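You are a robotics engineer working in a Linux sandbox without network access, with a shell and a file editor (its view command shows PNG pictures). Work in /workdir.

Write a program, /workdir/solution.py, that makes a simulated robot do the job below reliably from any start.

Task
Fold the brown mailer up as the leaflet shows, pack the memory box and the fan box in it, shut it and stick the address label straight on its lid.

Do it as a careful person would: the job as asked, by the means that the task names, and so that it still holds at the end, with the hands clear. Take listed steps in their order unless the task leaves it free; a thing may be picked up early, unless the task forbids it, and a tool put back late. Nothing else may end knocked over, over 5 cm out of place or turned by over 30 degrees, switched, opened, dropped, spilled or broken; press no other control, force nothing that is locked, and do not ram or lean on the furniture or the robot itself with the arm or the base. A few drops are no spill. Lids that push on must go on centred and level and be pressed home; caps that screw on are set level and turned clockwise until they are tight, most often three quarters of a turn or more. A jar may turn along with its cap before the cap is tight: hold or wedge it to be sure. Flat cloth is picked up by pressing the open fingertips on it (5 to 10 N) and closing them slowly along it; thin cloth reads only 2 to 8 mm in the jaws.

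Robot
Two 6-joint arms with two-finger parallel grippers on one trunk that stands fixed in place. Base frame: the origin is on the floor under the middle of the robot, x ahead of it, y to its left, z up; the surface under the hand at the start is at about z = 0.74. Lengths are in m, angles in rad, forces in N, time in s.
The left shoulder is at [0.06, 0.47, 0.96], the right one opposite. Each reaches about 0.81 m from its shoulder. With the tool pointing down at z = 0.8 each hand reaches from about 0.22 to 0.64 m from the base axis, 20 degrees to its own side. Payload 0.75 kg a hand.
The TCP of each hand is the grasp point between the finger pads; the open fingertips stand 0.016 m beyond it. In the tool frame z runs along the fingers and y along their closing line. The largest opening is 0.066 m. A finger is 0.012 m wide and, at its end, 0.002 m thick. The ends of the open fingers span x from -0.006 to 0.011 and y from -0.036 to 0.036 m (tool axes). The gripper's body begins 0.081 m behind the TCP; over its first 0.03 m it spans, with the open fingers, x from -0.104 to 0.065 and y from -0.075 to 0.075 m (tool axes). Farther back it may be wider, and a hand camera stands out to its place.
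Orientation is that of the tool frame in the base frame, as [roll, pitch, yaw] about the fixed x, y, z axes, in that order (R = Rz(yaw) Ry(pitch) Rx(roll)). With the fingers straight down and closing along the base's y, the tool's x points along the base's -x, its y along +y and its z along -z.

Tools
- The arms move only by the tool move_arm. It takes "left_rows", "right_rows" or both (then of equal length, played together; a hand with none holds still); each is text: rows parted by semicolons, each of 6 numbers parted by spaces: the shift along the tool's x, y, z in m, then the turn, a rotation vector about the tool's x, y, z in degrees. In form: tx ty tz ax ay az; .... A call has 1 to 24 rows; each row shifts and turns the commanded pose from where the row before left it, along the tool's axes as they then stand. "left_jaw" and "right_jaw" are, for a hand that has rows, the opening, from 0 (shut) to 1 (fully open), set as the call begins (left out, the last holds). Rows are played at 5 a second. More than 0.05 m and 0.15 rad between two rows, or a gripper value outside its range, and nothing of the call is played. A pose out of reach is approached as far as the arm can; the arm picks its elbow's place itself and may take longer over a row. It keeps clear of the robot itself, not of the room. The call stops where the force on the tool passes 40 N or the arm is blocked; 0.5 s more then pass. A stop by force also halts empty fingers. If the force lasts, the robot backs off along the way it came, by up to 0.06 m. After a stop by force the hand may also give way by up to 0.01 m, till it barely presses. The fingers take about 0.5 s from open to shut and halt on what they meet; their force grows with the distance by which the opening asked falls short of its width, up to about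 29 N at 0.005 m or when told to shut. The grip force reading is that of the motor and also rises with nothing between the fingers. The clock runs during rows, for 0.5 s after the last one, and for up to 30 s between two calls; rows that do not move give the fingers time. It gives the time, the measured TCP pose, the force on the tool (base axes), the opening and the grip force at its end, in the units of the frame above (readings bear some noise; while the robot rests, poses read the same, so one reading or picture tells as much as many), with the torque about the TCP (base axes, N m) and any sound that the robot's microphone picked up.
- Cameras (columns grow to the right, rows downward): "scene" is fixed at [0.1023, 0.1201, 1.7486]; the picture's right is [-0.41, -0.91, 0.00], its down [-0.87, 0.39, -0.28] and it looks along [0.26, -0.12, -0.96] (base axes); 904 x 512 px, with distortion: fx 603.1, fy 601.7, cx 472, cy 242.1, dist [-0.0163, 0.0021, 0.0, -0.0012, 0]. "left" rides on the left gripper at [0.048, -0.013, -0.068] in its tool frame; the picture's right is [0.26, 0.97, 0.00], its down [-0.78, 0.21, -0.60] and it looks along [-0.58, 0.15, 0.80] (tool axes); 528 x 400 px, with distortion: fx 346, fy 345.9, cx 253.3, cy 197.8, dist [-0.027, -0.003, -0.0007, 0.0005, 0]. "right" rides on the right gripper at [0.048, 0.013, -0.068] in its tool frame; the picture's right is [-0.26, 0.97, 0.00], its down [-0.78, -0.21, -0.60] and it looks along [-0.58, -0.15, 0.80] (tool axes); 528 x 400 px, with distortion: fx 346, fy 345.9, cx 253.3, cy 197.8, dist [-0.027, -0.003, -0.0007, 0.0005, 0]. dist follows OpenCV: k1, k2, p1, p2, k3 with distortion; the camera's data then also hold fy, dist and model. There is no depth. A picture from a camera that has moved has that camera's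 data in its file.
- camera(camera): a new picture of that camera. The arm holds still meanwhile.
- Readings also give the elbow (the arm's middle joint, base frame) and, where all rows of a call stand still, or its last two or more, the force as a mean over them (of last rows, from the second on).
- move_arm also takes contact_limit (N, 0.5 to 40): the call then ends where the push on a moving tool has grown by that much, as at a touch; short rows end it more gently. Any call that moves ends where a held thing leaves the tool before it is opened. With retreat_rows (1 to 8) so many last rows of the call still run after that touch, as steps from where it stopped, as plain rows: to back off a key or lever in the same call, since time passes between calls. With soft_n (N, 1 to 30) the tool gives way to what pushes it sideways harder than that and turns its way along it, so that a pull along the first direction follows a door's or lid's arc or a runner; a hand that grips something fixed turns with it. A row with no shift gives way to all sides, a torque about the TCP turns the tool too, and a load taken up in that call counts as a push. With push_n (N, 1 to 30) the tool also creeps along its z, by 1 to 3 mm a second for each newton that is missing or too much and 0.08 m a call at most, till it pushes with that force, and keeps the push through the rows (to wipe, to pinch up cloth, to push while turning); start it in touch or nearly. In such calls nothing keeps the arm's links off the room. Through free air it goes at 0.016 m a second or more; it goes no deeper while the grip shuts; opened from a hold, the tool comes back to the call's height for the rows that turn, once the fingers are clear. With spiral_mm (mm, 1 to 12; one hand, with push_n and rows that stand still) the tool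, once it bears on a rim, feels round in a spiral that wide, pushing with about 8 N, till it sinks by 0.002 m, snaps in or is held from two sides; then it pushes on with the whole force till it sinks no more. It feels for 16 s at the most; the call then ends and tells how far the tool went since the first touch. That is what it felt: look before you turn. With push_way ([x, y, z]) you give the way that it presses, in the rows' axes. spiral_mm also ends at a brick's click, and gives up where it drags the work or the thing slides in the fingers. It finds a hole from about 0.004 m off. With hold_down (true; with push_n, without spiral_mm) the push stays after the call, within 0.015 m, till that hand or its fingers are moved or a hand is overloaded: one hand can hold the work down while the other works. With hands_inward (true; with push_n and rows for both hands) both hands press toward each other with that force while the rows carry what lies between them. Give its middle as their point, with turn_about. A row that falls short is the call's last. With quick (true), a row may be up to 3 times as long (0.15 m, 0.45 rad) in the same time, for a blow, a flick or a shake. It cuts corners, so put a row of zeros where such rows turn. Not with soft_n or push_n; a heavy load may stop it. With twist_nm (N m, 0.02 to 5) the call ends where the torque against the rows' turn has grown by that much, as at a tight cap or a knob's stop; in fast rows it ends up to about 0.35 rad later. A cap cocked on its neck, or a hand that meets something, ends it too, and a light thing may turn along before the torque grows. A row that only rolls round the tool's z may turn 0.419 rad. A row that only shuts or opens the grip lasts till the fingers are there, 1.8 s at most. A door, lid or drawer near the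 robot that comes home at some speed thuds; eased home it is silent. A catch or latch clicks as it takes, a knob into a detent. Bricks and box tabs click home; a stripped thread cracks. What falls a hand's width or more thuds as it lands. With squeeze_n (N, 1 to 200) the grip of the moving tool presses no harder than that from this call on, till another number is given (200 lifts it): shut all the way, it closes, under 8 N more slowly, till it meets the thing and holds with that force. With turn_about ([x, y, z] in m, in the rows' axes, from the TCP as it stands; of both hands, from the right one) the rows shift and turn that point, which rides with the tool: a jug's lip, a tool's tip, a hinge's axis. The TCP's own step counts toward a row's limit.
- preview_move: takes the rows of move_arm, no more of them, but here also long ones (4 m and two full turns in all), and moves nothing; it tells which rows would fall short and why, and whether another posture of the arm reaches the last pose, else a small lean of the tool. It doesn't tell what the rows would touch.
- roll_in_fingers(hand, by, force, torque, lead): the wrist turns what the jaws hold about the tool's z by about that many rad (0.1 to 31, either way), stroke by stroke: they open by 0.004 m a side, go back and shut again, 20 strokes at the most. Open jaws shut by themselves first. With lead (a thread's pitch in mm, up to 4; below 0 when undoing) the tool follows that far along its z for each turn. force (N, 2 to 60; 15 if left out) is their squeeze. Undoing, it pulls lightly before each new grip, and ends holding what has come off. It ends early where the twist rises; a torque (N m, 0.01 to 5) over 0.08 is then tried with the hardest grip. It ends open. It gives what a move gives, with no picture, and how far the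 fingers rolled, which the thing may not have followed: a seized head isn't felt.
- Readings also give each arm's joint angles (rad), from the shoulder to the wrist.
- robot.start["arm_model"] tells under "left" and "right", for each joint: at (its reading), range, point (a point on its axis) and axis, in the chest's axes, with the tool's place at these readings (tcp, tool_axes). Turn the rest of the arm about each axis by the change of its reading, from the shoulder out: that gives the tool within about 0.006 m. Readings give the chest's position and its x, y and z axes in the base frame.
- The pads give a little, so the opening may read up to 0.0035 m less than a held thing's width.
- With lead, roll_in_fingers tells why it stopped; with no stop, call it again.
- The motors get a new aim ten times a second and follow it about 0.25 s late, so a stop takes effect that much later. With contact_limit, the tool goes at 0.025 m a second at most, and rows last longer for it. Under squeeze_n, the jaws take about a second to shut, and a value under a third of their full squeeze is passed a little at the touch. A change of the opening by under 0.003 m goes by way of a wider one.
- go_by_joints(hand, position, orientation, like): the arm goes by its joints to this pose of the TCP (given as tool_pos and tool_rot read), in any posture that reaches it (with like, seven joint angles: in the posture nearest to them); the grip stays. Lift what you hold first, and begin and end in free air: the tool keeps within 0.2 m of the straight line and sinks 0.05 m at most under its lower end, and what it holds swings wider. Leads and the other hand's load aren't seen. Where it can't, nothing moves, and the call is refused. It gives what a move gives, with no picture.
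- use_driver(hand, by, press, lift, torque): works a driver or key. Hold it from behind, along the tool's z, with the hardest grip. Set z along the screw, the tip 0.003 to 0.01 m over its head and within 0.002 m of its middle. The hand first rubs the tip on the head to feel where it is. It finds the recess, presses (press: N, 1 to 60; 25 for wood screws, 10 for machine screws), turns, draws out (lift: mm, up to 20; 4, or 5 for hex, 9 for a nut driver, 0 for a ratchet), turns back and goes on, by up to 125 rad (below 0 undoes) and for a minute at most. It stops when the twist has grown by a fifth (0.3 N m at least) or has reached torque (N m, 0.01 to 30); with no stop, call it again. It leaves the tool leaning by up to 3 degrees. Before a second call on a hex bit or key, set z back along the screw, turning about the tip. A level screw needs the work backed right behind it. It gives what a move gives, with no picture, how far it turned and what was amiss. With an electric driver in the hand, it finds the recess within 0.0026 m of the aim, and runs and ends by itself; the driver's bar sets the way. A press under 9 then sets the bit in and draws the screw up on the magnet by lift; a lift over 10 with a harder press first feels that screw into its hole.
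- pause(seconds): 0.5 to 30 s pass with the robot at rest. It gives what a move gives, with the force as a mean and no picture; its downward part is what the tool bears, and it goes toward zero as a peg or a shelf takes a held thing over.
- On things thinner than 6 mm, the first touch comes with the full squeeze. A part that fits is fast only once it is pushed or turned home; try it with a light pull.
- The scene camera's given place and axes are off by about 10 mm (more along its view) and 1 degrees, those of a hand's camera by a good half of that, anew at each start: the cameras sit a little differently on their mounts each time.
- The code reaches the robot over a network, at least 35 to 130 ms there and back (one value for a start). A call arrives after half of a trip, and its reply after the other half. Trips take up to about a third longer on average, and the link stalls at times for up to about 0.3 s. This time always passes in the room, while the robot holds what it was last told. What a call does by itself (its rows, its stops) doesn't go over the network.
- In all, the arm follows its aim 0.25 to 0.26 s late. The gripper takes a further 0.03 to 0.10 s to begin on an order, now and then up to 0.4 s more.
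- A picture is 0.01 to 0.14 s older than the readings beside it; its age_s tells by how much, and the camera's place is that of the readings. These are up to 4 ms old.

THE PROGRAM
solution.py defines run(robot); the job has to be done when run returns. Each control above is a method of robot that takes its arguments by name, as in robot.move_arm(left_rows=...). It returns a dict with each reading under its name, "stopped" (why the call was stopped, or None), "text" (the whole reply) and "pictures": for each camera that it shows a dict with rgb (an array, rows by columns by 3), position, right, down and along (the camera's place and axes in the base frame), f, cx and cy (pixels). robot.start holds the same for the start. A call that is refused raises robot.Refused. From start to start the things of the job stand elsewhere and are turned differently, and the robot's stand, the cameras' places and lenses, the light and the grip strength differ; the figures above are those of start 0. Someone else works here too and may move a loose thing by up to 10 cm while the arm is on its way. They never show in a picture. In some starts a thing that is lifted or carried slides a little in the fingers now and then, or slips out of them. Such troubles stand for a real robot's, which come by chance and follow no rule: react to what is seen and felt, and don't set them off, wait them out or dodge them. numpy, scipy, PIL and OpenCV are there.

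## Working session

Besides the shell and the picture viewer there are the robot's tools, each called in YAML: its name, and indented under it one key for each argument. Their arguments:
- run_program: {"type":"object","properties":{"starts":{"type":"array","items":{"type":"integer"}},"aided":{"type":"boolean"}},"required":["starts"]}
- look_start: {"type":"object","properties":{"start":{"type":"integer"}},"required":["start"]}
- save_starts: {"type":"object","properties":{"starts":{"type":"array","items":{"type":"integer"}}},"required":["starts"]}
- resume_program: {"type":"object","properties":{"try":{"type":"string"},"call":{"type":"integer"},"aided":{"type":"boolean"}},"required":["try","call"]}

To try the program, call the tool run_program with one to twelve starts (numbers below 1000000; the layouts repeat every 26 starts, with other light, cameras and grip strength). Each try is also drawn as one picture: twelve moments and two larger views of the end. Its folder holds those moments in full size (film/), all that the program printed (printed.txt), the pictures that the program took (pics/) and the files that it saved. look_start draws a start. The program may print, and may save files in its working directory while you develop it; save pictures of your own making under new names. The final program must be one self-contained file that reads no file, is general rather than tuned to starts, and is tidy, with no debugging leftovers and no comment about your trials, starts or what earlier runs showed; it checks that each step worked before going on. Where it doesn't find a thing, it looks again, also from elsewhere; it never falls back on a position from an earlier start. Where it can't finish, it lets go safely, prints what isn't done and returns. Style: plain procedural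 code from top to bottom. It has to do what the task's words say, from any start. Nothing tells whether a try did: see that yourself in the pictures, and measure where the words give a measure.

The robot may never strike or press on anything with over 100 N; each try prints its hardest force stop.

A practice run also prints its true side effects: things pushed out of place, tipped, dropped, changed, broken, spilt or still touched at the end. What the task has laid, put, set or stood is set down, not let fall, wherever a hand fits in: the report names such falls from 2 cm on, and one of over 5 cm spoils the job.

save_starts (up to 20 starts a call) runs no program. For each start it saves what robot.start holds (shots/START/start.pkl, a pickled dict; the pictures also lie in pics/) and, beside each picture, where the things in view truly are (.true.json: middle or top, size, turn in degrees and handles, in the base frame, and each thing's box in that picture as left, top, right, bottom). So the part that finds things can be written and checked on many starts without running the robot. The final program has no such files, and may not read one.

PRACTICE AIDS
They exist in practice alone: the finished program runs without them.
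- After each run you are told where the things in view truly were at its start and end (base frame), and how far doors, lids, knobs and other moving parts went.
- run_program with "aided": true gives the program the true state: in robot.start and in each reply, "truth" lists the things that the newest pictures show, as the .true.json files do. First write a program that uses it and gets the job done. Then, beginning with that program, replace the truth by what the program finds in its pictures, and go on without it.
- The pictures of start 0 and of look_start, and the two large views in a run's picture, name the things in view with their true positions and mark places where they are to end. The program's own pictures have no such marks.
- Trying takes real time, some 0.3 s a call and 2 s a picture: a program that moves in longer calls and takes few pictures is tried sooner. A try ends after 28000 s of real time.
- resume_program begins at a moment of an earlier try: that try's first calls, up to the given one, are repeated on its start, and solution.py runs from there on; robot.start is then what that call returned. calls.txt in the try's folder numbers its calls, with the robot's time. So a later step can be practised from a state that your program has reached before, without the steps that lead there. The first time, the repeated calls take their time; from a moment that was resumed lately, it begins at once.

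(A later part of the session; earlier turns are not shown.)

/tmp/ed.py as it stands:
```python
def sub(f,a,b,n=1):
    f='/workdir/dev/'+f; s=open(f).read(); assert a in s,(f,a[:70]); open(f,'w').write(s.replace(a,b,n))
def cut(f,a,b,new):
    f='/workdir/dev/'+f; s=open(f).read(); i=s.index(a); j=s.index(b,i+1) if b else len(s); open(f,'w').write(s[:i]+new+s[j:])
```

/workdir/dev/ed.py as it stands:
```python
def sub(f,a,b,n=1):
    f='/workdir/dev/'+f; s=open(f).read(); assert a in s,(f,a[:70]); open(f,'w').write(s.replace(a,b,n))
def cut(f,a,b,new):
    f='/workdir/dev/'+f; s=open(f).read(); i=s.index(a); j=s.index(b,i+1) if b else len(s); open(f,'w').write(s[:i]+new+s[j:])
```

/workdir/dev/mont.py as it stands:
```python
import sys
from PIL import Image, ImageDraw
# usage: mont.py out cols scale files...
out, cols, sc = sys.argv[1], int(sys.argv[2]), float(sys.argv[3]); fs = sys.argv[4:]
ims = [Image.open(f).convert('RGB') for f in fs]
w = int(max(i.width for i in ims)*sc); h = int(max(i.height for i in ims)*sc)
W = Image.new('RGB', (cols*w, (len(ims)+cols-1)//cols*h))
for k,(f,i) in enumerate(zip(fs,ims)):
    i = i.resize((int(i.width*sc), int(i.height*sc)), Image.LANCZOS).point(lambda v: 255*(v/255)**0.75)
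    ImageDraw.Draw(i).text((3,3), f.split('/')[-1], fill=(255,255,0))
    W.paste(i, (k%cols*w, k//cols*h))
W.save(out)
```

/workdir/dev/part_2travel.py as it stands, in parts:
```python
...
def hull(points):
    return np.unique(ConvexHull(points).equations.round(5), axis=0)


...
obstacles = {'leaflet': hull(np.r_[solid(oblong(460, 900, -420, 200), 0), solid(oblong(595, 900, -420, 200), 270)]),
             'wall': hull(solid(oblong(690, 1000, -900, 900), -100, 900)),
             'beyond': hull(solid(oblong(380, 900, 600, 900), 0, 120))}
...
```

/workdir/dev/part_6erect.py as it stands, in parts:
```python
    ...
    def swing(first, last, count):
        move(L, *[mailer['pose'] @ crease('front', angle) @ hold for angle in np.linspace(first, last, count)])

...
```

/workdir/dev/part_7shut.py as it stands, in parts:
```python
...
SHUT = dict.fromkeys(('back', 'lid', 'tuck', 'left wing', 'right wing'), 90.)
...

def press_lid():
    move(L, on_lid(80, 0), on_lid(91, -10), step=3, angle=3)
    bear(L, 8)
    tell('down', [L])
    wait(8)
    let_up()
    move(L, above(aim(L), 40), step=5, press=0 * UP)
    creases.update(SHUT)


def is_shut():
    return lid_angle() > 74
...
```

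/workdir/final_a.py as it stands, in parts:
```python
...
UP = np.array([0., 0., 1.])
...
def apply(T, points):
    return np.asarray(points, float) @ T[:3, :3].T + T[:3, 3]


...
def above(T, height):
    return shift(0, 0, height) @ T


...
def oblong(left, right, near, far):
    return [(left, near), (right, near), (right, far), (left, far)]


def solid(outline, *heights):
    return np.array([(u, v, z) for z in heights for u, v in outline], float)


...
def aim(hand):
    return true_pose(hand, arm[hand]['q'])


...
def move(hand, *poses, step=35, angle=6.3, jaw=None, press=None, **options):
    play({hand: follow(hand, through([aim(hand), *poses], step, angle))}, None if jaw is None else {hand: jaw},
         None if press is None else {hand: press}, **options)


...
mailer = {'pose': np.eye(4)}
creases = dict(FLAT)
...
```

View /tmp/a.png

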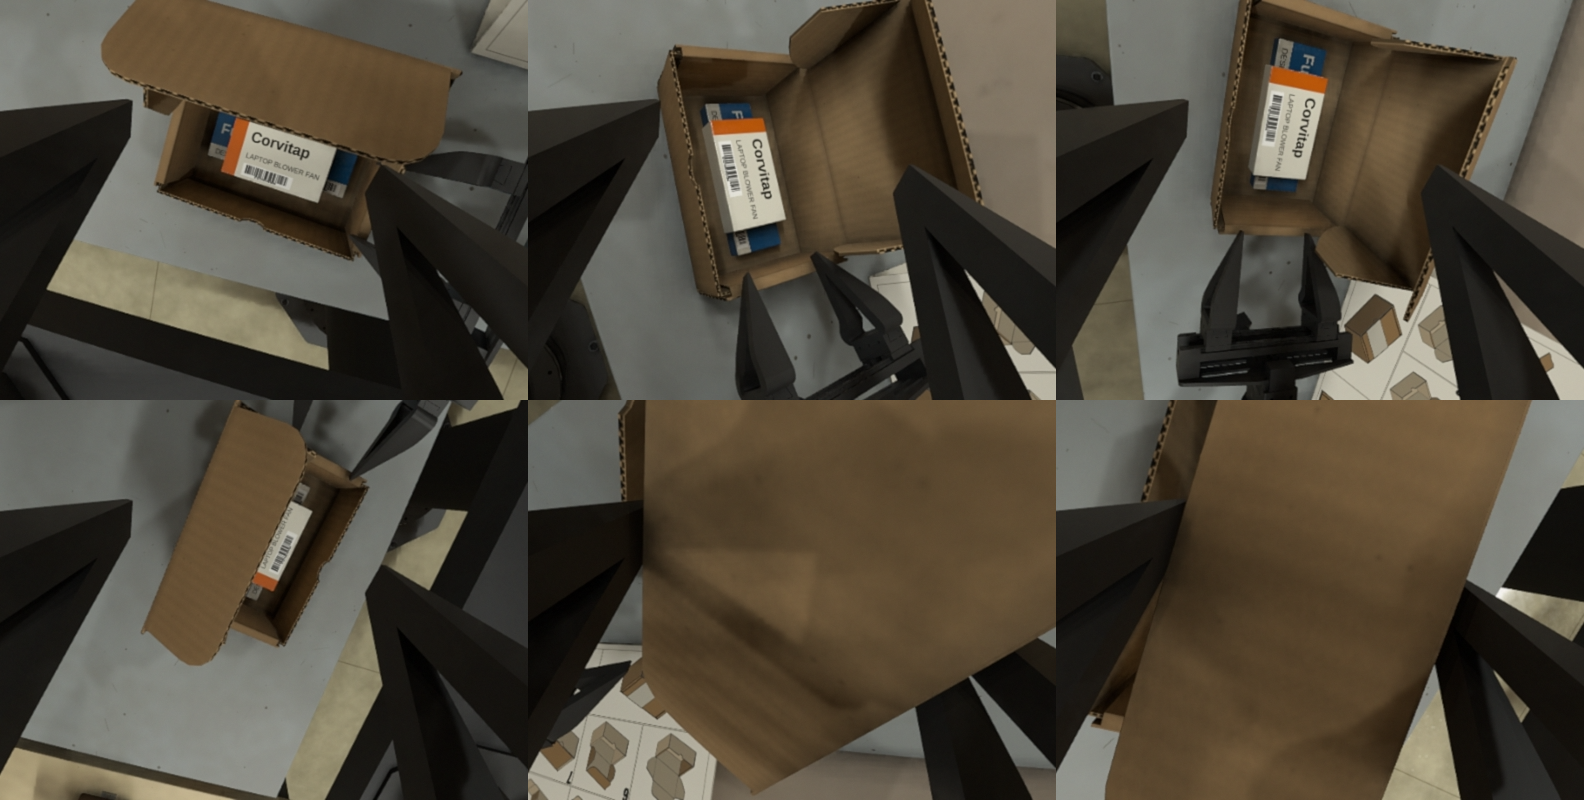

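```bash
cd /workdir; awk '{d=$2-p; p=$2; if(NR>300 && NR<470) printf "%s:%s%.1f ", $1, substr($4,1,1), d}' runs/077_start202/calls.txt; echo; ls runs/077_start202/pics | grep png | tail -36 | tr '\n' ' '; ls runs/077_start202/film; grep -h -A32 "MARK fold_left_ears" runs/076_start188/log.txt | cut -c1-150; awk '{d=$2-p; p=$2; if(NR>270 && NR<345) printf "%s:%s%.1f ", $1, substr($4,1,1), d}' runs/076_start188/calls.txt
```

```text
301:m1.3 302:m1.2 303:m1.0 304:m1.8 305:m1.3 306:m1.2 307:m1.0 308:m1.7 309:m1.0 310:m1.2 311:m4.0 312:p1.0 313:c0.1 314:m2.4 315:p1.1 316:c0.0 317:m6.7 318:m1.1 319:m0.8 320:m0.8 321:m0.8 322:m1.3 323:m1.2 324:p5.6 325:m1.3 326:m5.4 327:p1.0 328:c0.1 329:m3.8 330:p1.1 331:c0.1 332:m6.7 333:m1.8 334:m4.4 335:m1.4 336:m2.8 337:m1.9 338:m1.3 339:m1.7 340:p5.6 341:m1.1 342:m1.2 343:m2.2 344:m2.0 345:m1.0 346:m2.0 347:g1.0 348:m4.2 349:p1.1 350:c0.0 351:m3.9 352:p1.0 353:c0.1 354:m2.9 355:m2.8 356:m1.1 357:m0.8 358:m0.8 359:m0.8 360:m1.3 361:m1.2 362:p5.5 363:m1.4 364:m2.9 365:p1.0 366:c0.1 367:m3.7 368:p1.1 369:c0.0 370:m6.3 371:m4.3 372:m1.2 373:m2.8 374:m1.2 375:m1.3 376:m1.8 377:p5.6 378:m1.2 379:m1.1 380:m2.2 381:m1.9 382:m0.9 383:m2.0 384:g1.1 385:m4.0 386:p1.0 387:c0.1 388:m4.0 389:p1.1 390:c0.0 391:m2.9 392:m3.0 393:m1.1 394:m0.8 395:m1.4 396:m1.1 397:p5.6 398:m1.4 399:m2.8 400:p1.1 401:c0.0 402:m4.2 403:p1.0 404:c0.1 405:m6.3 406:m4.4 407:m1.2 408:m2.8 409:m1.1 410:m1.4 411:m1.7 412:p5.5 413:m1.4 414:m1.2 415:m2.2 416:m2.0 417:m1.0 418:m2.0 419:g1.1 420:m3.8 421:p1.1 422:c0.0 423:m1.8 424:p1.1 425:c0.1 426:m2.3 427:m5.3 428:m1.2 429:m0.7 430:m0.8 431:m0.8 432:m1.3 433:m1.2 434:p5.6 435:m1.3 436:m3.3 437:p1.1 438:c0.0 439:m3.5 440:p1.0 441:c0.1 442:m6.3 443:m4.4 444:m1.2 445:m2.8 446:m1.2 447:m1.4 448:m1.7 449:p5.5 450:m1.2 451:m1.2 452:m2.1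 453:m2.2 454:m1.0 455:m1.9 456:g1.1 457:m5.6 458:m1.6 459:p1.0 460:c0.1 461:m3.8 462:p1.1 463:c0.0 464:m3.0 465:m0.7 466:g0.9 467:m3.4 468:m2.8 469:m1.4 
326_left.png 329_left.png 360_left.png 363_left.png 376_left.png 379_left.png 399_left.png 402_left.png 416_left.png 419_left.png 438_left.png 441_left.png 453_left.png 456_left.png 475_left.png 478_left.png 491_left.png 494_left.png 514_left.png 517_left.png 531_left.png 534_left.png 553_left.png 558_left.png 577_left.png 581_left.png 594_left.png 597_left.png 617_left.png 620_left.png 630_left.png 633_left.png 653_left.png 656_left.png 669_left.png 672_left.png 00_0s.png
01_35s.png
02_87s.png
03_132s.png
04_196s.png
05_310s.png
06_432s.png
07_666s.png
08_782s.png
09_922s.png
10_1136s.png
11_1262s.png
MARK fold_left_ears 267 clock 558 cpu 29 pics 42
  #277 caught l(-191,-12,40)e(0,3,0)F(-6,7,-4)w1.9 f=86 b=85 lfe=82 lt=6 li=46
  #279 swung l(-65,-15,111)e(-5,-0,2)F(-3,-5,3)w1.9 lfe=90 lbe=90 lo=90 li=32
  #283 left l(-121,-35,145)e(1,-1,1)F(-2,7,-3)w23.9 lfe=83 lbe=87 lo=50 lt=1 li=28
#289 look 0.80 0.7s moved (1.7,-0.4,0.1) err (-0.3,0.4,0.3)t0 lo=48 li=31/28 
  #293 deep l(-116,-36,68)e(-3,2,2)F(-4,5,-2)w2.2 lfe=86 lo=71 lt=6 li=10
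  #294 curled l(-116,-36,68)e(0,2,2)F(-0,-3,5)w2.5 f=83 lt=53
  #298 left l(-129,-63,136)e(1,-0,-0)F(-1,1,-4)w36.2 lfe=83 lo=50 lt=29 li=19
#304 look 0.80 1.7s moved (0.2,-0.0,0.1) err (-0.1,0.3,0.4)t0 lo=48 li=22 
  #307 upright l(-99,1,87)e(8,1,2)F(-2,3,-2)w44.3 lfe=90 lo=90 li=26
  #308 top l(-99,2,67)e(0,2,3)F(1,0,8)w44.2 lo=85 lt=70 li=48
  #310 closed l(-90,2,67)e(-2,2,1)F(2,-5,4)w18.9 lt=62 li=38
  #312 narrow l(-89,-1,56)e(-1,-1,-4)F(3,4,23)w20.6 lo=88 lt=86 li=55
  #317 forked l(-76,2,24)e(1,2,3)F(-0,1,4)w38.3 lt=92
  #319 pinched l(-90,1,25)e(-0,1,2)F(1,-5,5)w8.6 lt=70 li=110
  !! 321 {'heard': 'click, click'}
  #321 drawn l(-91,2,19)e(0,2,6)F(1,-1,21)w9.0 lt=81 li=100
#329 look 0.80 0.4s moved (-0.5,0.4,-0.1) err (-0.6,0.8,0.3)t0 lo=90 li=90 
MARK fold_left_side 330 clock 699 cpu 33 pics 48
#346 look 0.76 0.8s moved (-1.7,-5.8,0.4) err (-0.8,-1.1,-0.4)t0 
  #355 held r(-79,-4,73)e(0,1,-3)F(-3,1,22)w49.7 lt=95 li=86
  #359 right back ear l(56,28,20)e(-0,-1,1)F(1,-10,-5)w0.0 rbe=144
#369 look 0.81 0.9s moved (-0.7,0.1,0.2) err (-0.6,-0.7,-0.2)t0 rbe=88/85 
  #371 right front ear l(58,-29,17)e(3,1,-2)F(0,2,3)w0.0 rfe=150 rbe=85
#380 look 0.85 1.2s moved (-0.3,-0.2,0.0) err (-0.9,-0.9,-0.1)t0 rfe=91/89 
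MARK fold_right_ears 381 clock 826 cpu 38 pics 54
  #391 tipped l(145,-7,196)e(-1,1,0)F(-2,6,4)w8.8 M(100,6,98)t90 lbe=90 rfe=88
#402 look 0.88 1.9s moved (-1.9,1.3,0.7) err (0.6,-1.0,-0.1)t0 ro=43/44 ri=3/1 rw=-2/-2 
  #409 held r(-81,-5,73)e(-3,1,-4)F(3,-1,21)w49.9 ro=44
  #412 upright l(100,-1,105)e(-4,-1,1)F(4,-7,1)w43.6 ro=90 rt=16 ri=12
  #413 top l(80,-1,67)e(-1,-1,2)F(-1,-1,6)w43.8 rbe=90 rt=90
  #415 forked l(75,-0,21)e(-2,-0,0)F(-0,-1,3)w38.3 rt=96 ri=53
  #417 pinched l(89,0,22)e(-1,0,-1)F(-0,-1,-3)w8.2 rt=69 ri=111
271:m5.5 272:m1.9 273:m2.8 274:m1.2 275:m4.7 276:m1.7 277:m2.4 278:m5.4 279:m1.8 280:p7.6 281:m3.2 282:m1.7 283:m1.0 284:m2.8 285:p1.1 286:c0.1 287:m3.9 288:p1.1 289:c0.1 290:m4.2 291:m2.0 292:m1.8 293:m1.0 294:m3.8 295:p4.6 296:m3.2 297:m1.7 298:m1.2 299:m3.1 300:p1.1 301:c0.1 302:m4.2 303:p1.1 304:c0.1 305:m5.8 306:m4.1 307:m1.0 308:m2.4 309:m3.0 310:m1.2 311:m1.4 312:m1.8 313:p5.5 314:m1.2 315:m1.3 316:m2.2 317:m2.6 318:m1.6 319:m1.0 320:m1.0 321:m1.9 322:m1.0 323:m1.2 324:m5.1 325:p1.1 326:c0.1 327:m1.9 328:p1.0 329:c0.2 330:p1.5 331:m1.4 332:m0.8 333:m3.5 334:m4.6 335:m1.5 336:m1.3 337:m5.4 338:m5.4 339:m1.2 340:m1.0 341:m4.4 342:p1.1 343:c0.1 344:m2.1 
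```

```bash
cd /workdir; awk '{d=$2-p; p=$2; if(NR>225 && NR<=316) printf "%s:%s%.1f ", $1, substr($4,1,1), d}' runs/077_start202/calls.txt; ls runs/077_start202/pics | grep png | tail -48 | head -14| tr '\n' ' '; cd runs/077_start202; python3 ../../dev/mont.py /tmp/a.png 3 1 pics/{326,329,360,363,376,379}_left.png
```

```text
226:m1.6 227:m0.8 228:m0.7 229:m0.8 230:m1.0 231:m1.2 232:m5.8 233:g1.2 234:m3.2 235:m5.4 236:p8.6 237:m2.1 238:m1.2 239:m4.2 240:g1.2 241:m3.6 242:p1.0 243:c0.1 244:m2.4 245:p1.1 246:c0.0 247:m3.4 248:m3.0 249:m1.1 250:m5.8 251:m1.7 252:m2.8 253:m1.2 254:m4.3 255:m1.7 256:m2.4 257:m5.5 258:m1.8 259:p7.5 260:m3.2 261:m1.2 262:m1.0 263:m2.8 264:p1.1 265:c0.1 266:m3.8 267:p1.1 268:c0.0 269:m5.4 270:m2.0 271:m1.8 272:m1.0 273:m3.8 274:p4.6 275:m3.2 276:m1.1 277:m1.2 278:m5.1 279:p1.0 280:c0.1 281:m2.0 282:p1.1 283:c0.0 284:m6.4 285:m4.0 286:m1.0 287:m2.3 288:m3.0 289:m1.6 290:m1.4 291:m1.7 292:p5.5 293:m1.2 294:m1.2 295:m2.2 296:m2.6 297:m1.5 298:m1.0 299:m1.0 300:m2.3 301:m1.3 302:m1.2 303:m1.0 304:m1.8 305:m1.3 306:m1.2 307:m1.0 308:m1.7 309:m1.0 310:m1.2 311:m4.0 312:p1.0 313:c0.1 314:m2.4 315:p1.1 316:c0.0 214_left.png 217_left.png 233_left.png 236_left.png 245_left.png 249_left.png 261_left.png 265_left.png 285_left.png 289_left.png 309_left.png 313_left.png 326_left.png 329_left.png 
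```

View /tmp/a.png

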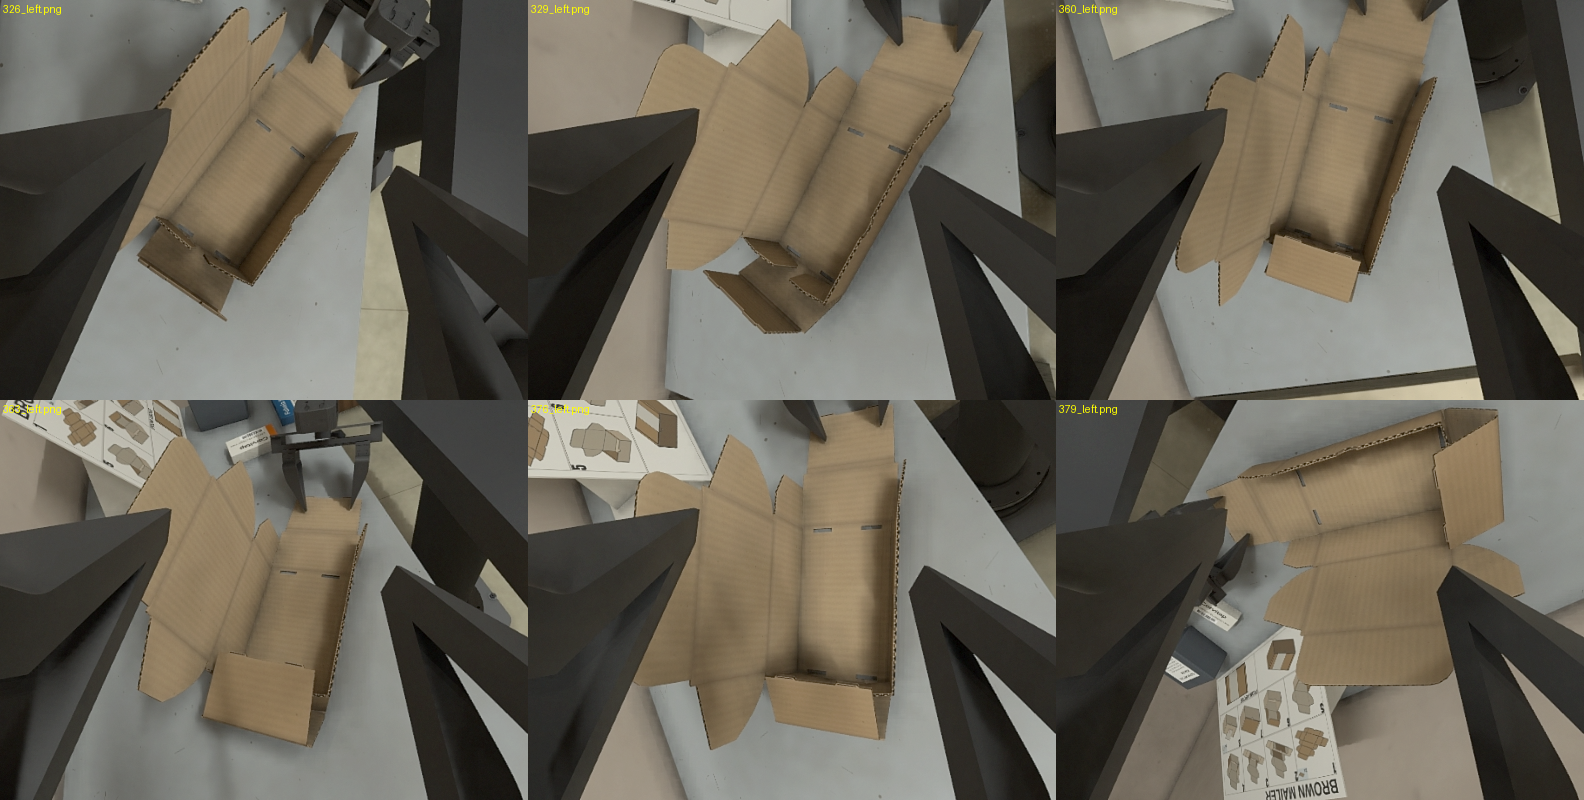

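```bash
cd /workdir/dev; cat > _e.py <<'E'
from ed import *
f='part_7shut.py'
sub(f,"""def press_lid():
""",'''def press_lid():
    """Until the lid has been seen to stay down, the hands keep out of all the room where it can swing."""
''')
sub(f,"""    move(L, above(aim(L), 40), step=5, press=0 * UP)
    creases.update(SHUT)
""","""    move(L, above(aim(L), 40), step=5, press=0 * UP)
    move(L, above(aim(L), 95), step=12)
    obstacles['swing'] = hull(apply(mailer['pose'], solid(oblong(-85, 85, -60, 60), 0, 180)))
    creases.update(SHUT)
""")
sub(f,"""                press_lid()
""","""                press_lid()
            obstacles.pop('swing', None)
""")
E
python3 _e.py; cd ..; dev/b - ; dev/m "0 2 5 15 20" F;  grep -h " held r(20" runs/076_*/log.txt | grep -o "F([^)]*)" | tr '\n' ' '; echo; for d in runs/07[146]_*; do echo -n "${d: -12} "; grep -h -E "\((45,112|55,113|65,109),42\)" $d/log.txt | sed -E 's/.*\) l\([^)]*\)//; s/w5[0-9.]*//; s/ [lr][a-z]+=[-0-9]+//g; s/F\([^)]*\)//' | tr '\n' '|'; echo; done | awk 'length>20'
```

```text
06:22:10
2  941/ 18 {sets: lm550,75,-60 lm355,120,-90 lm441,399,-71 rf370,30,90 lf441,399,-71 }
0  953/ 23 {sets: rf475,-45,90 rm310,30,90 lm441,399,-71 rf310,30,90 lf441,399,-71 , drag: 67}
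5  926/ 18 {drag: 30, l:push_round<fold_ear: {beyond: 0}, sets: rm310,30,90 lm441,399,-71 rf310,30,90 lf441,399,-71 , r:take_box<bring_box: {feeder: 2}}
15  918/ 17 {sets: rm310,15,150 lm441,399,-71 rf310,30,90 lf441,399,-71 , drag: 71}
20  939/ 15 {drag: 90, sets: rm310,30,90 lm441,399,-71 rf310,30,90 lf441,399,-71 }
F(-12,6,18) F(-15,-2,18) F(-10,5,18) F(-9,-1,18) F(-1,-0,22) F(-18,-2,17) F(-3,2,20) F(-14,-0,15) F(-14,9,16) F(-5,-0,19) F(-11,7,17) F(-15,-0,17) F(-15,8,17) F(-9,1,18) F(-10,4,17) F(-4,0,19) F(-10,5,17) F(-13,-1,17) F(-12,8,18) F(-6,-0,18) F(-7,3,19) F(-9,0,19) F(-6,3,20) F(-6,0,18) 
071_start133 e(2,1,5) l=44 t=111|e(3,0,4) l=54|e(1,-1,1) l=64|
071_start134 e(2,7,0) l=42 t=116|e(4,7,9) l=50|e(4,7,5) l=62|
071_start135 e(3,-2,5) l=45 t=112|e(3,-2,2) l=56|e(6,5,4) l=66 t=108|
071_start138 e(3,5,6) l=44 t=113|e(4,5,4) l=55|e(3,5,1) l=65|
071_start139 e(2,2,4) l=43 t=115|e(2,2,4) l=52|e(1,2,1) l=62|
071_start146 e(4,0,5) l=46 t=110|e(3,1,4) l=55|e(1,0,1) l=65|
071_start147 e(3,6,7) l=41 t=116|e(4,9,9) l=49 t=120|e(2,9,7) M(-4,-2,3)t0 l=61|
071_start150 e(2,3,5) l=46 t=111|e(2,1,5) l=56|e(1,2,2) l=65|
071_start153 e(4,2,4) l=41 t=115|e(4,4,5)w48.4 M(-2,-2,1)t0 l=50 t=122|e(2,3,1)w49.2 M(-4,-6,3)t0 l=59|
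074_start156 e(3,5,6) l=41 t=116|e(3,7,4) l=50 t=119|e(1,5,1) l=61|
074_start165 e(3,2,5) l=45 t=112|e(2,1,1) l=54|e(2,2,0) l=65|
074_start166 e(2,2,4) l=46 t=112|e(2,1,5) l=55|e(1,1,0) l=66|
074_start167 e(2,2,5) M(1,3,-0)t0 l=44 t=111|e(3,1,4) M(1,3,-0)t0 l=54|e(1,2,2) M(1,3,-0)t0 l=63|
074_start168 e(3,3,6) l=43 t=114|e(3,2,4) l=52|e(3,3,3) l=63|
074_start177 e(2,2,4) l=47 t=110|e(1,1,2) l=56|e(0,1,0)w49.9 l=67|
074_start178 e(2,1,4) l=49 t=112|e(4,7,7) l=55|e(2,7,5) l=66 t=106|
074_start180 e(3,2,5) l=45 t=111|e(4,1,4) l=55|e(2,2,1) l=64|
076_start158 e(5,-1,6) l=42 t=115|e(6,9,8) l=50 t=119|e(2,8,7) M(-1,-2,0)t0 l=61|
076_start168 e(2,3,4)w46.7 b=91 l=40 t=121|e(1,2,4) l=48|e(5,6,6) l=61 t=116|
076_start179 e(2,3,5) l=46 t=114|e(3,2,3) l=54|e(3,2,2) l=64|
076_start181 e(-4,6,4) l=45 t=116|e(1,7,5) l=54|e(2,6,4) l=62|
076_start183 e(2,2,5) l=47 t=113|e(2,0,3) l=55|e(0,1,0) l=65|
076_start185 e(6,4,6) l=46 t=113|e(4,3,3) l=55|e(2,3,2) l=66|
076_start186 e(-1,1,4) l=40 t=117|e(0,0,2) l=50|e(-0,0,1) l=61|
076_start187 e(2,0,3)w49.9 l=47 t=111|e(1,0,2) l=55|e(1,0,0) l=66|
076_start188 e(2,-4,3) l=47 t=110|e(2,1,4) M(2,2,-1)t0 l=54 t=114|e(3,4,6) M(2,2,-1)t0 l=67 t=105|
076_start189 e(-1,6,8) l=44 t=111|e(-0,4,5) l=56|e(-3,5,2) l=65|
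076_start190 e(-1,3,4) l=46 t=111|e(-1,1,2) l=56|e(-1,0,0) l=66 t=108|
076_start195 e(3,-1,4) l=47 t=110|e(3,-2,3) l=57|e(3,6,5) M(-0,8,-1)t0 l=67 t=102|
```

run_program:
  starts: [197,202,209,210,213,218,219,220,221,223,228,231]
  aided: true

```text
start 197: the program ran to its end; ended at 1705 s after 849 calls; force stops 0; side effects: none; picture: runs/078_start197/film.png
truly, at the start (base frame, m): brown mailer middle [0.359, 0.376, 0.741], turned -85.0 degrees; memory box middle [0.349, 0.031, 0.748], turned 137.0 degrees; brown mailer inside top [0.363, 0.376, 0.743], turned -85.0 degrees; fan box middle [0.313, -0.13, 0.751], turned -176.0 degrees; address label middle [0.345, -0.279, 0.815], turned -94.0 degrees; brown mailer right inner wall middle [0.376, 0.175, 0.741], turned to 0.0 degrees (shut 90.0, open 0.0); mailer leaflet middle [0.57, -0.139, 0.873], turned -97.0 degrees; brown mailer right wall top middle [0.373, 0.212, 0.741], turned to 0.0 degrees (shut 90.0, open 0.0); brown mailer back wall middle [0.449, 0.383, 0.741], turned to -0.0 degrees (shut 90.0, open 0.0); brown mailer lid middle [0.538, 0.391, 0.741], turned to -0.0 degrees (shut 90.0, open 0.0); brown mailer right outer wall middle [0.37, 0.249, 0.741], turned to -0.0 degrees (shut 90.0, open 0.0); brown mailer left back ear middle [0.438, 0.498, 0.741], turned to 0.0 degrees (shut 90.0, open 0.0); brown mailer right front ear middle [0.28, 0.254, 0.741], turned to -0.0 degrees (shut 90.0, open 0.0); brown mailer left lid wing middle [0.529, 0.498, 0.741], turned to 0.0 degrees (shut 90.0, open 0.0); brown mailer right back ear middle [0.458, 0.269, 0.741], turned to 0.0 degrees (shut 90.0, open 0.0); brown mailer left outer wall middle [0.348, 0.503, 0.741],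 turned to -0.0 degrees (shut 90.0, open 0.0)
truly, at the end (base frame, m): address label middle [0.389, 0.151, 0.809], turned -79.0 degrees; brown mailer lid middle [0.385, 0.174, 0.807], turned to 92.5 degrees (shut 90.0, open 0.0); brown mailer right wall top middle [0.399, 0.085, 0.809], turned to 94.7 degrees (shut 90.0, open 0.0); brown mailer front wall middle [0.325, 0.163, 0.775], turned to 85.2 degrees (shut 90.0, open 0.0); brown mailer tuck flap middle [0.331, 0.164, 0.774], turned to 86.9 degrees (shut 90.0, open 0.0); brown mailer right lid wing middle [0.4, 0.097, 0.782], turned to 96.4 degrees (shut 90.0, open 0.0); brown mailer left wall top middle [0.367, 0.263, 0.809], turned to 92.7 degrees (shut 90.0, open 0.0); label feeder middle [0.371, -0.28, 0.777], turned -94.0 degrees; brown mailer right front ear middle [0.366, 0.079, 0.776], turned to 89.5 degrees (shut 90.0, open 0.0); brown mailer right inner wall middle [0.399, 0.089, 0.775], turned to 84.7 degrees (shut 90.0, open 0.0); brown mailer right outer wall middle [0.4, 0.082, 0.776], turned to 89.6 degrees (shut 90.0, open 0.0); brown mailer back wall middle [0.439, 0.184, 0.776], turned to 89.9 degrees (shut 90.0, open 0.0); brown mailer left lid wing middle [0.372, 0.253, 0.782], turned to 95.6 degrees (shut 90.0, open 0.0); brown mailer left front ear middle [0.334, 0.257, 0.776], turned to 89.5 degrees (shut 90.0, open 0.0); brown mailer left inner wall middle [0.368, 0.259, 0.776], turned to 86.7 degrees (shut 90.0, open 0.0); brown mailer left outer wall middle [0.367, 0.266, 0.776], turned to 89.6 degrees (shut 90.0, open 0.0)
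truly, parts that move: brown mailer right inner wall turns from 90 (shut) to 0 (open) degrees: 0 at the start, 0 to 108.4 on the way, 84.7 at the end; brown mailer right wall top turns from 90 (shut) to 0 (open) degrees: 0 at the start, -0.5 to 98.6 on the way, 94.7 at the end; brown mailer back wall turns from 90 (shut) to 0 (open) degrees: -0 at the start, -0.1 to 152.8 on the way, 89.9 at the end; brown mailer lid turns from 90 (shut) to 0 (open) degrees: -0 at the start, -3.1 to 92.6 on the way, 92.5 at the end; brown mailer right outer wall turns from 90 (shut) to 0 (open) degrees: -0 at the start, -5.2 to 90.4 on the way, 89.6 at the end; brown mailer left back ear turns from 90 (shut) to 0 (open) degrees: 0 at the start, -46.5 to 145.3 on the way, 89.5 at the end; brown mailer right front ear turns from 90 (shut) to 0 (open) degrees: -0 at the start, -17.8 to 152 on the way, 89.5 at the end; brown mailer left lid wing turns from 90 (shut) to 0 (open) degrees: 0 at the start, -0.4 to 161 on the way, 95.6 at the end

start 202: the program ran to its end; ended at 1382 s after 694 calls; force stops 0; side effects: none; picture: runs/078_start202/film.png
truly, at the start (base frame, m): brown mailer middle [0.356, 0.236, 0.741], turned -77.0 degrees; memory box middle [0.28, -0.25, 0.748], turned -92.0 degrees; brown mailer inside top [0.36, 0.237, 0.743], turned -77.0 degrees; fan box middle [0.374, -0.142, 0.751], turned 2.0 degrees; address label middle [0.374, -0.315, 0.815], turned -100.0 degrees; label feeder middle [0.399, -0.32, 0.777], turned -100.0 degrees; mailer leaflet middle [0.594, -0.195, 0.873], turned -89.0 degrees; brown mailer right front ear middle [0.296, 0.104, 0.741], turned to -0.0 degrees (shut 90.0, open 0.0); brown mailer right outer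 wall middle [0.386, 0.112, 0.741], turned to -0.0 degrees (shut 90.0, open 0.0); brown mailer right wall top middle [0.394, 0.076, 0.741], turned to 0.0 degrees (shut 90.0, open 0.0); brown mailer right inner wall middle [0.403, 0.04, 0.741], turned to 0.0 degrees (shut 90.0, open 0.0); brown mailer front wall middle [0.269, 0.215, 0.741], turned to 0.0 degrees (shut 90.0, open 0.0); brown mailer right back ear middle [0.47, 0.144, 0.741], turned to 0.0 degrees (shut 90.0, open 0.0); brown mailer back wall middle [0.445, 0.257, 0.741], turned to -0.0 degrees (shut 90.0, open 0.0); brown mailer left front ear middle [0.243, 0.328, 0.741], turned to -0.0 degrees (shut 90.0, open 0.0); brown mailer right lid wing middle [0.556, 0.173, 0.741], turned to 0.0 degrees (shut 90.0, open 0.0)
truly, at the end (base frame, m): brown mailer middle [0.385, 0.232, 0.741], turned -97.0 degrees; memory box middle [0.385, 0.234, 0.751], turned -96.0 degrees; brown mailer inside top [0.389, 0.232, 0.743], turned -97.0 degrees; fan box middle [0.383, 0.234, 0.771], turned -97.0 degrees; address label middle [0.375, -0.32, 0.816], turned -93.0 degrees; brown mailer right wall top middle [0.374, 0.143, 0.809], turned to 94.8 degrees (shut 90.0, open 0.0); brown mailer right outer wall middle [0.374, 0.14, 0.776], turned to 89.6 degrees (shut 90.0, open 0.0); brown mailer right lid wing middle [0.381, 0.152, 0.782], turned to 93.4 degrees (shut 90.0, open 0.0); brown mailer right inner wall middle [0.375, 0.147, 0.775], turned to 84.6 degrees (shut 90.0, open 0.0); brown mailer right front ear middle [0.34, 0.147, 0.776], turned to 89.5 degrees (shut 90.0, open 0.0); brown mailer right back ear middle [0.407, 0.139, 0.775], turned to 89.5 degrees (shut 90.0, open 0.0); brown mailer lid middle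 [0.39, 0.232, 0.807], turned to 95.2 degrees (shut 90.0, open 0.0); brown mailer tuck flap middle [0.334, 0.239, 0.774], turned to 84.0 degrees (shut 90.0, open 0.0); brown mailer front wall middle [0.326, 0.24, 0.775], turned to 85.2 degrees (shut 90.0, open 0.0); brown mailer back wall middle [0.443, 0.225, 0.776], turned to 87.2 degrees (shut 90.0, open 0.0); brown mailer left wall top middle [0.396, 0.322, 0.809], turned to 93.1 degrees (shut 90.0, open 0.0)
truly, parts that move: brown mailer right front ear turns from 90 (shut) to 0 (open) degrees: -0 at the start, -19.5 to 153 on the way, 89.5 at the end; brown mailer right outer wall turns from 90 (shut) to 0 (open) degrees: -0 at the start, -4 to 90.4 on the way, 89.6 at the end; brown mailer right wall top turns from 90 (shut) to 0 (open) degrees: 0 at the start, -0.4 to 95 on the way, 94.8 at the end; brown mailer right inner wall turns from 90 (shut) to 0 (open) degrees: 0 at the start, 0 to 111.6 on the way, 84.6 at the end; brown mailer front wall turns from 90 (shut) to 0 (open) degrees: 0 at the start, 0 to 145.1 on the way, 85.2 at the end; brown mailer right back ear turns from 90 (shut) to 0 (open) degrees: 0 at the start, -37.5 to 139.2 on the way, 89.5 at the end; brown mailer back wall turns from 90 (shut) to 0 (open) degrees: -0 at the start, -0.1 to 150.5 on the way, 87.2 at the end; brown mailer left front ear turns from 90 (shut) to 0 (open) degrees: -0 at the start, -19.5 to 138 on the way, 89.5 at the end
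FAILED shut

start 209: the program ran to its end; ended at 1729 s after 883 calls; force stops 0; side effects: none; picture: runs/078_start209/film.png
truly, at the start (base frame, m): brown mailer middle [0.364, 0.248, 0.741], turned -72.0 degrees; memory box middle [0.339, -0.088, 0.748], turned -11.0 degrees; brown mailer inside top [0.368, 0.249, 0.743], turned -72.0 degrees; fan box middle [0.404, -0.174, 0.751], turned 10.0 degrees; address label middle [0.389, -0.307, 0.815], turned -99.0 degrees; brown mailer back wall middle [0.45, 0.276, 0.741], turned to -0.0 degrees (shut 90.0, open 0.0); brown mailer front wall middle [0.278, 0.219, 0.741], turned to 0.0 degrees (shut 90.0, open 0.0); brown mailer right back ear middle [0.485, 0.167, 0.741], turned to 0.0 degrees (shut 90.0, open 0.0); brown mailer right outer wall middle [0.404, 0.127, 0.741], turned to -0.0 degrees (shut 90.0, open 0.0); brown mailer left back ear middle [0.412, 0.385, 0.741], turned to 0.0 degrees (shut 90.0, open 0.0); brown mailer left outer wall middle [0.324, 0.368, 0.741], turned to -0.0 degrees (shut 90.0, open 0.0); brown mailer lid middle [0.534, 0.304, 0.741], turned to -0.0 degrees (shut 90.0, open 0.0); brown mailer right front ear middle [0.316, 0.11, 0.741], turned to -0.0 degrees (shut 90.0, open 0.0); brown mailer left front ear middle [0.243, 0.328, 0.741], turned to -0.0 degrees (shut 90.0, open 0.0); brown mailer right wall top middle [0.416, 0.091, 0.741], turned to 0.0 degrees (shut 90.0, open 0.0); brown mailer left wall top middle [0.312, 0.404, 0.741], turned to 0.0 degrees (shut 90.0, open 0.0)
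truly, at the end (base frame, m): address label middle [0.399, 0.156, 0.809], turned -75.0 degrees; brown mailer lid middle [0.397, 0.177, 0.807], turned to 96.2 degrees (shut 90.0, open 0.0); brown mailer right wall top middle [0.415, 0.088, 0.809], turned to 94.7 degrees (shut 90.0, open 0.0); brown mailer left wall top middle [0.367, 0.262, 0.809], turned to 92.7 degrees (shut 90.0, open 0.0); brown mailer tuck flap middle [0.342, 0.162, 0.774], turned to 82.8 degrees (shut 90.0, open 0.0); brown mailer right lid wing middle [0.419, 0.1, 0.782], turned to 95.1 degrees (shut 90.0, open 0.0); brown mailer front wall middle [0.334, 0.16, 0.775], turned to 85.2 degrees (shut 90.0, open 0.0); label feeder middle [0.414, -0.311, 0.777], turned -99.0 degrees; brown mailer back wall middle [0.448, 0.191, 0.776], turned to 86.1 degrees (shut 90.0, open 0.0); brown mailer right inner wall middle [0.414, 0.092, 0.775], turned to 84.7 degrees (shut 90.0, open 0.0); brown mailer right front ear middle [0.382, 0.079, 0.776], turned to 89.5 degrees (shut 90.0, open 0.0); brown mailer left lid wing middle [0.377, 0.255, 0.782], turned to 94.1 degrees (shut 90.0, open 0.0); brown mailer right outer wall middle [0.416, 0.085, 0.776], turned to 89.6 degrees (shut 90.0, open 0.0); brown mailer right back ear middle [0.447, 0.097, 0.776], turned to 89.5 degrees (shut 90.0, open 0.0); brown mailer left inner wall middle [0.368, 0.259, 0.776], turned to 86.7 degrees (shut 90.0, open 0.0); brown mailer left front ear middle [0.334, 0.253, 0.776], turned to 89.5 degrees (shut 90.0, open 0.0)
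truly, parts that move: brown mailer back wall turns from 90 (shut) to 0 (open) degrees: -0 at the start, -0.1 to 149 on the way, 86.1 at the end; brown mailer front wall turns from 90 (shut) to 0 (open) degrees: 0 at the start, -0.8 to 145.6 on the way, 85.2 at the end; brown mailer right back ear turns from 90 (shut) to 0 (open) degrees: 0 at the start, -31.1 to 143.4 on the way, 89.5 at the end; brown mailer right outer wall turns from 90 (shut) to 0 (open) degrees: -0 at the start, -4.5 to 90.4 on the way, 89.6 at the end; brown mailer left back ear turns from 90 (shut) to 0 (open) degrees: 0 at the start, -31.1 to 141.2 on the way, 89.5 at the end; brown mailer left outer wall turns from 90 (shut) to 0 (open) degrees: -0 at the start, -1.2 to 90.4 on the way, 89.6 at the end; brown mailer lid turns from 90 (shut) to 0 (open) degrees: -0 at the start, -20.5 to 96.3 on the way, 96.2 at the end; brown mailer right front ear turns from 90 (shut) to 0 (open) degrees: -0 at the start, -20.6 to 147.8 on the way, 89.5 at the end

start 210: the program ran to its end; ended at 1 s after 2 calls; force stops 0; side effects: none; picture: runs/078_start210/film.png
truly, at the start (base frame, m): brown mailer middle [0.467, 0.465, 0.741], turned -115.0 degrees; memory box middle [0.49, 0.183, 0.748], turned 59.0 degrees; brown mailer inside top [0.471, 0.463, 0.743], turned -115.0 degrees; fan box middle [0.455, 0.036, 0.751], turned 28.0 degrees; address label middle [0.409, -0.125, 0.815], turned -90.0 degrees; brown mailer right front ear middle [0.338, 0.398, 0.741], turned to -0.0 degrees (shut 90.0, open 0.0); label feeder middle [0.435, -0.125, 0.777], turned -90.0 degrees; brown mailer right wall top middle [0.398, 0.315, 0.741], turned to 0.0 degrees (shut 90.0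, open 0.0); brown mailer right outer wall middle [0.414, 0.349, 0.741], turned to -0.0 degrees (shut 90.0, open 0.0); brown mailer right inner wall middle [0.382, 0.282, 0.741], turned to 0.0 degrees (shut 90.0, open 0.0); brown mailer front wall middle [0.385, 0.503, 0.741], turned to 0.0 degrees (shut 90.0, open 0.0); brown mailer right back ear middle [0.5, 0.323, 0.741], turned to 0.0 degrees (shut 90.0, open 0.0); brown mailer back wall middle [0.549, 0.426, 0.741], turned to -0.0 degrees (shut 90.0, open 0.0); brown mailer left front ear middle [0.435, 0.607, 0.741], turned to -0.0 degrees (shut 90.0, open 0.0); brown mailer right lid wing middle [0.585, 0.292, 0.741], turned to 0.0 degrees (shut 90.0, open 0.0); brown mailer left outer wall middle [0.521, 0.58, 0.741], turned to -0.0 degrees (shut 90.0, open 0.0)
truly, at the end (base frame, m): brown mailer middle [0.467, 0.465, 0.741], turned -115.0 degrees; memory box middle [0.49, 0.183, 0.748], turned 59.0 degrees; brown mailer inside top [0.471, 0.463, 0.743], turned -115.0 degrees; fan box middle [0.455, 0.036, 0.751], turned 28.0 degrees; address label middle [0.409, -0.125, 0.815], turned -90.0 degrees; brown mailer right front ear middle [0.338, 0.398, 0.741], turned to -0.0 degrees (shut 90.0, open 0.0); label feeder middle [0.435, -0.125, 0.777], turned -90.0 degrees; brown mailer right wall top middle [0.398, 0.315, 0.741], turned to 0.0 degrees (shut 90.0, open 0.0); brown mailer right outer wall middle [0.414, 0.349, 0.741], turned to -0.0 degrees (shut 90.0, open 0.0); brown mailer right inner wall middle [0.382, 0.282, 0.741], turned to 0.0 degrees (shut 90.0, open 0.0); brown mailer front wall middle [0.385, 0.503, 0.741], turned to 0.0 degrees (shut 90.0, open 0.0); brown mailer right back ear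 middle [0.5, 0.323, 0.741], turned to 0.0 degrees (shut 90.0, open 0.0); brown mailer back wall middle [0.549, 0.426, 0.741], turned to -0.0 degrees (shut 90.0, open 0.0); brown mailer left front ear middle [0.435, 0.607, 0.741], turned to -0.0 degrees (shut 90.0, open 0.0); brown mailer right lid wing middle [0.585, 0.292, 0.741], turned to 0.0 degrees (shut 90.0, open 0.0); brown mailer left outer wall middle [0.521, 0.58, 0.741], turned to -0.0 degrees (shut 90.0, open 0.0)
truly, parts that move: brown mailer right front ear turns from 90 (shut) to 0 (open) degrees: -0 at the start, -0 to -0 on the way, -0 at the end; brown mailer right wall top turns from 90 (shut) to 0 (open) degrees: 0 at the start, 0 to 0 on the way, 0 at the end; brown mailer right outer wall turns from 90 (shut) to 0 (open) degrees: -0 at the start, -0 to -0 on the way, -0 at the end; brown mailer right inner wall turns from 90 (shut) to 0 (open) degrees: 0 at the start, 0 to 0 on the way, 0 at the end; brown mailer front wall turns from 90 (shut) to 0 (open) degrees: 0 at the start, 0 to 0 on the way, 0 at the end; brown mailer right back ear turns from 90 (shut) to 0 (open) degrees: 0 at the start, 0 to 0 on the way, 0 at the end; brown mailer back wall turns from 90 (shut) to 0 (open) degrees: -0 at the start, -0 to -0 on the way, -0 at the end; brown mailer left front ear turns from 90 (shut) to 0 (open) degrees: -0 at the start, -0 to -0 on the way, -0 at the end
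FAILED find_mailer

start 213: the program ran to its end; ended at 1504 s after 749 calls; force stops 0; side effects: none; picture: runs/078_start213/film.png
truly, at the start (base frame, m): brown mailer middle [0.384, 0.199, 0.741], turned -90.0 degrees; memory box middle [0.37, -0.095, 0.748], turned 172.0 degrees; brown mailer inside top [0.388, 0.199, 0.743], turned -90.0 degrees; fan box middle [0.366, -0.207, 0.751], turned -177.0 degrees; address label middle [0.323, -0.324, 0.815], turned -87.0 degrees; mailer leaflet middle [0.572, -0.164, 0.873], turned -92.0 degrees; label feeder middle [0.349, -0.323, 0.777], turned -87.0 degrees; brown mailer right inner wall middle [0.384, -0.003, 0.741], turned to 0.0 degrees (shut 90.0, open 0.0); brown mailer right front ear middle [0.295, 0.084, 0.741], turned to -0.0 degrees (shut 90.0, open 0.0); brown mailer right wall top middle [0.384, 0.034, 0.741], turned to 0.0 degrees (shut 90.0, open 0.0); brown mailer front wall middle [0.294, 0.199, 0.741], turned to 0.0 degrees (shut 90.0, open 0.0); brown mailer right outer wall middle [0.384, 0.071, 0.741], turned to -0.0 degrees (shut 90.0, open 0.0); brown mailer right back ear middle [0.473, 0.084, 0.741], turned to 0.0 degrees (shut 90.0, open 0.0); brown mailer left front ear middle [0.295, 0.314, 0.741], turned to -0.0 degrees (shut 90.0, open 0.0); brown mailer back wall middle [0.475, 0.199, 0.741], turned to -0.0 degrees (shut 90.0, open 0.0); brown mailer left outer wall middle [0.384, 0.326, 0.741], turned to -0.0 degrees (shut 90.0, open 0.0)
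truly, at the end (base frame, m): brown mailer middle [0.377, 0.231, 0.741], turned -98.0 degrees; memory box middle [0.379, 0.229, 0.751], turned -97.0 degrees; brown mailer inside top [0.381, 0.23, 0.743], turned -98.0 degrees; fan box middle [0.375, 0.228, 0.771], turned -97.0 degrees; address label middle [0.323, -0.325, 0.815], turned -87.0 degrees; brown mailer right wall top middle [0.365, 0.141, 0.809], turned to 93.1 degrees (shut 90.0, open 0.0); brown mailer right outer wall middle [0.364, 0.138, 0.776], turned to 89.6 degrees (shut 90.0, open 0.0); brown mailer right lid wing middle [0.368, 0.151, 0.782], turned to 94.6 degrees (shut 90.0, open 0.0); brown mailer right inner wall middle [0.365, 0.145, 0.776], turned to 86.3 degrees (shut 90.0, open 0.0); brown mailer right front ear middle [0.331, 0.146, 0.776], turned to 89.5 degrees (shut 90.0, open 0.0); brown mailer right back ear middle [0.395, 0.137, 0.774], turned to 89.5 degrees (shut 90.0, open 0.0); brown mailer lid middle [0.377, 0.231, 0.807], turned to 91.3 degrees (shut 90.0, open 0.0); brown mailer tuck flap middle [0.324, 0.238, 0.774], turned to 88.2 degrees (shut 90.0, open 0.0); brown mailer front wall middle [0.318, 0.239, 0.775], turned to 85.1 degrees (shut 90.0, open 0.0); brown mailer back wall middle [0.432, 0.223, 0.776], turned to 91.1 degrees (shut 90.0, open 0.0); brown mailer left wall top middle [0.389, 0.32, 0.809], turned to 90.8 degrees (shut 90.0, open 0.0)
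truly, parts that move: brown mailer right inner wall turns from 90 (shut) to 0 (open) degrees: 0 at the start, 0 to 111.2 on the way, 86.3 at the end; brown mailer right front ear turns from 90 (shut) to 0 (open) degrees: -0 at the start, -20.8 to 147.2 on the way, 89.5 at the end; brown mailer right wall top turns from 90 (shut) to 0 (open) degrees: 0 at the start, -0.6 to 94.4 on the way, 93.1 at the end; brown mailer front wall turns from 90 (shut) to 0 (open) degrees: 0 at the start, 0 to 145.7 on the way, 85.1 at the end; brown mailer right outer wall turns from 90 (shut) to 0 (open) degrees: -0 at the start, -4.6 to 90.4 on the way, 89.6 at the end; brown mailer right back ear turns from 90 (shut) to 0 (open) degrees: 0 at the start, -1.4 to 139.3 on the way, 89.5 at the end; brown mailer left front ear turns from 90 (shut) to 0 (open) degrees: -0 at the start, -20.8 to 140 on the way, 89.5 at the end; brown mailer back wall turns from 90 (shut) to 0 (open) degrees: -0 at the start, -0.1 to 140.4 on the way, 91.1 at the end
FAILED shut

start 218: the program ran to its end; ended at 1661 s after 871 calls; force stops 1, the hardest at 40 N; side effects: none; picture: runs/078_start218/film.png
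truly, at the start (base frame, m): brown mailer middle [0.4, 0.376, 0.741], turned -106.0 degrees; memory box middle [0.443, 0.029, 0.748], turned 96.0 degrees; brown mailer inside top [0.404, 0.375, 0.743], turned -106.0 degrees; fan box middle [0.33, 0.029, 0.751], turned 84.0 degrees; address label middle [0.406, -0.157, 0.815], turned -91.0 degrees; brown mailer front wall middle [0.313, 0.401, 0.741], turned to 0.0 degrees (shut 90.0, open 0.0); brown mailer left front ear middle [0.346, 0.512, 0.741], turned to -0.0 degrees (shut 90.0, open 0.0); brown mailer left outer wall middle [0.435, 0.499, 0.741], turned to -0.0 degrees (shut 90.0, open 0.0); brown mailer left wall top middle [0.445, 0.535, 0.741], turned to 0.0 degrees (shut 90.0, open 0.0); brown mailer back wall middle [0.487, 0.352, 0.741], turned to -0.0 degrees (shut 90.0, open 0.0); brown mailer left back ear middle [0.517, 0.463, 0.741], turned to 0.0 degrees (shut 90.0, open 0.0); brown mailer right front ear middle [0.283, 0.29, 0.741], turned to -0.0 degrees (shut 90.0, open 0.0); brown mailer left inner wall middle [0.455, 0.57, 0.741], turned to 0.0 degrees (shut 90.0, open 0.0); label feeder middle [0.432, -0.158, 0.777], turned -91.0 degrees; brown mailer right outer wall middle [0.365, 0.254, 0.741], turned to -0.0 degrees (shut 90.0, open 0.0); brown mailer right back ear middle [0.454, 0.241, 0.741], turned to 0.0 degrees (shut 90.0, open 0.0)
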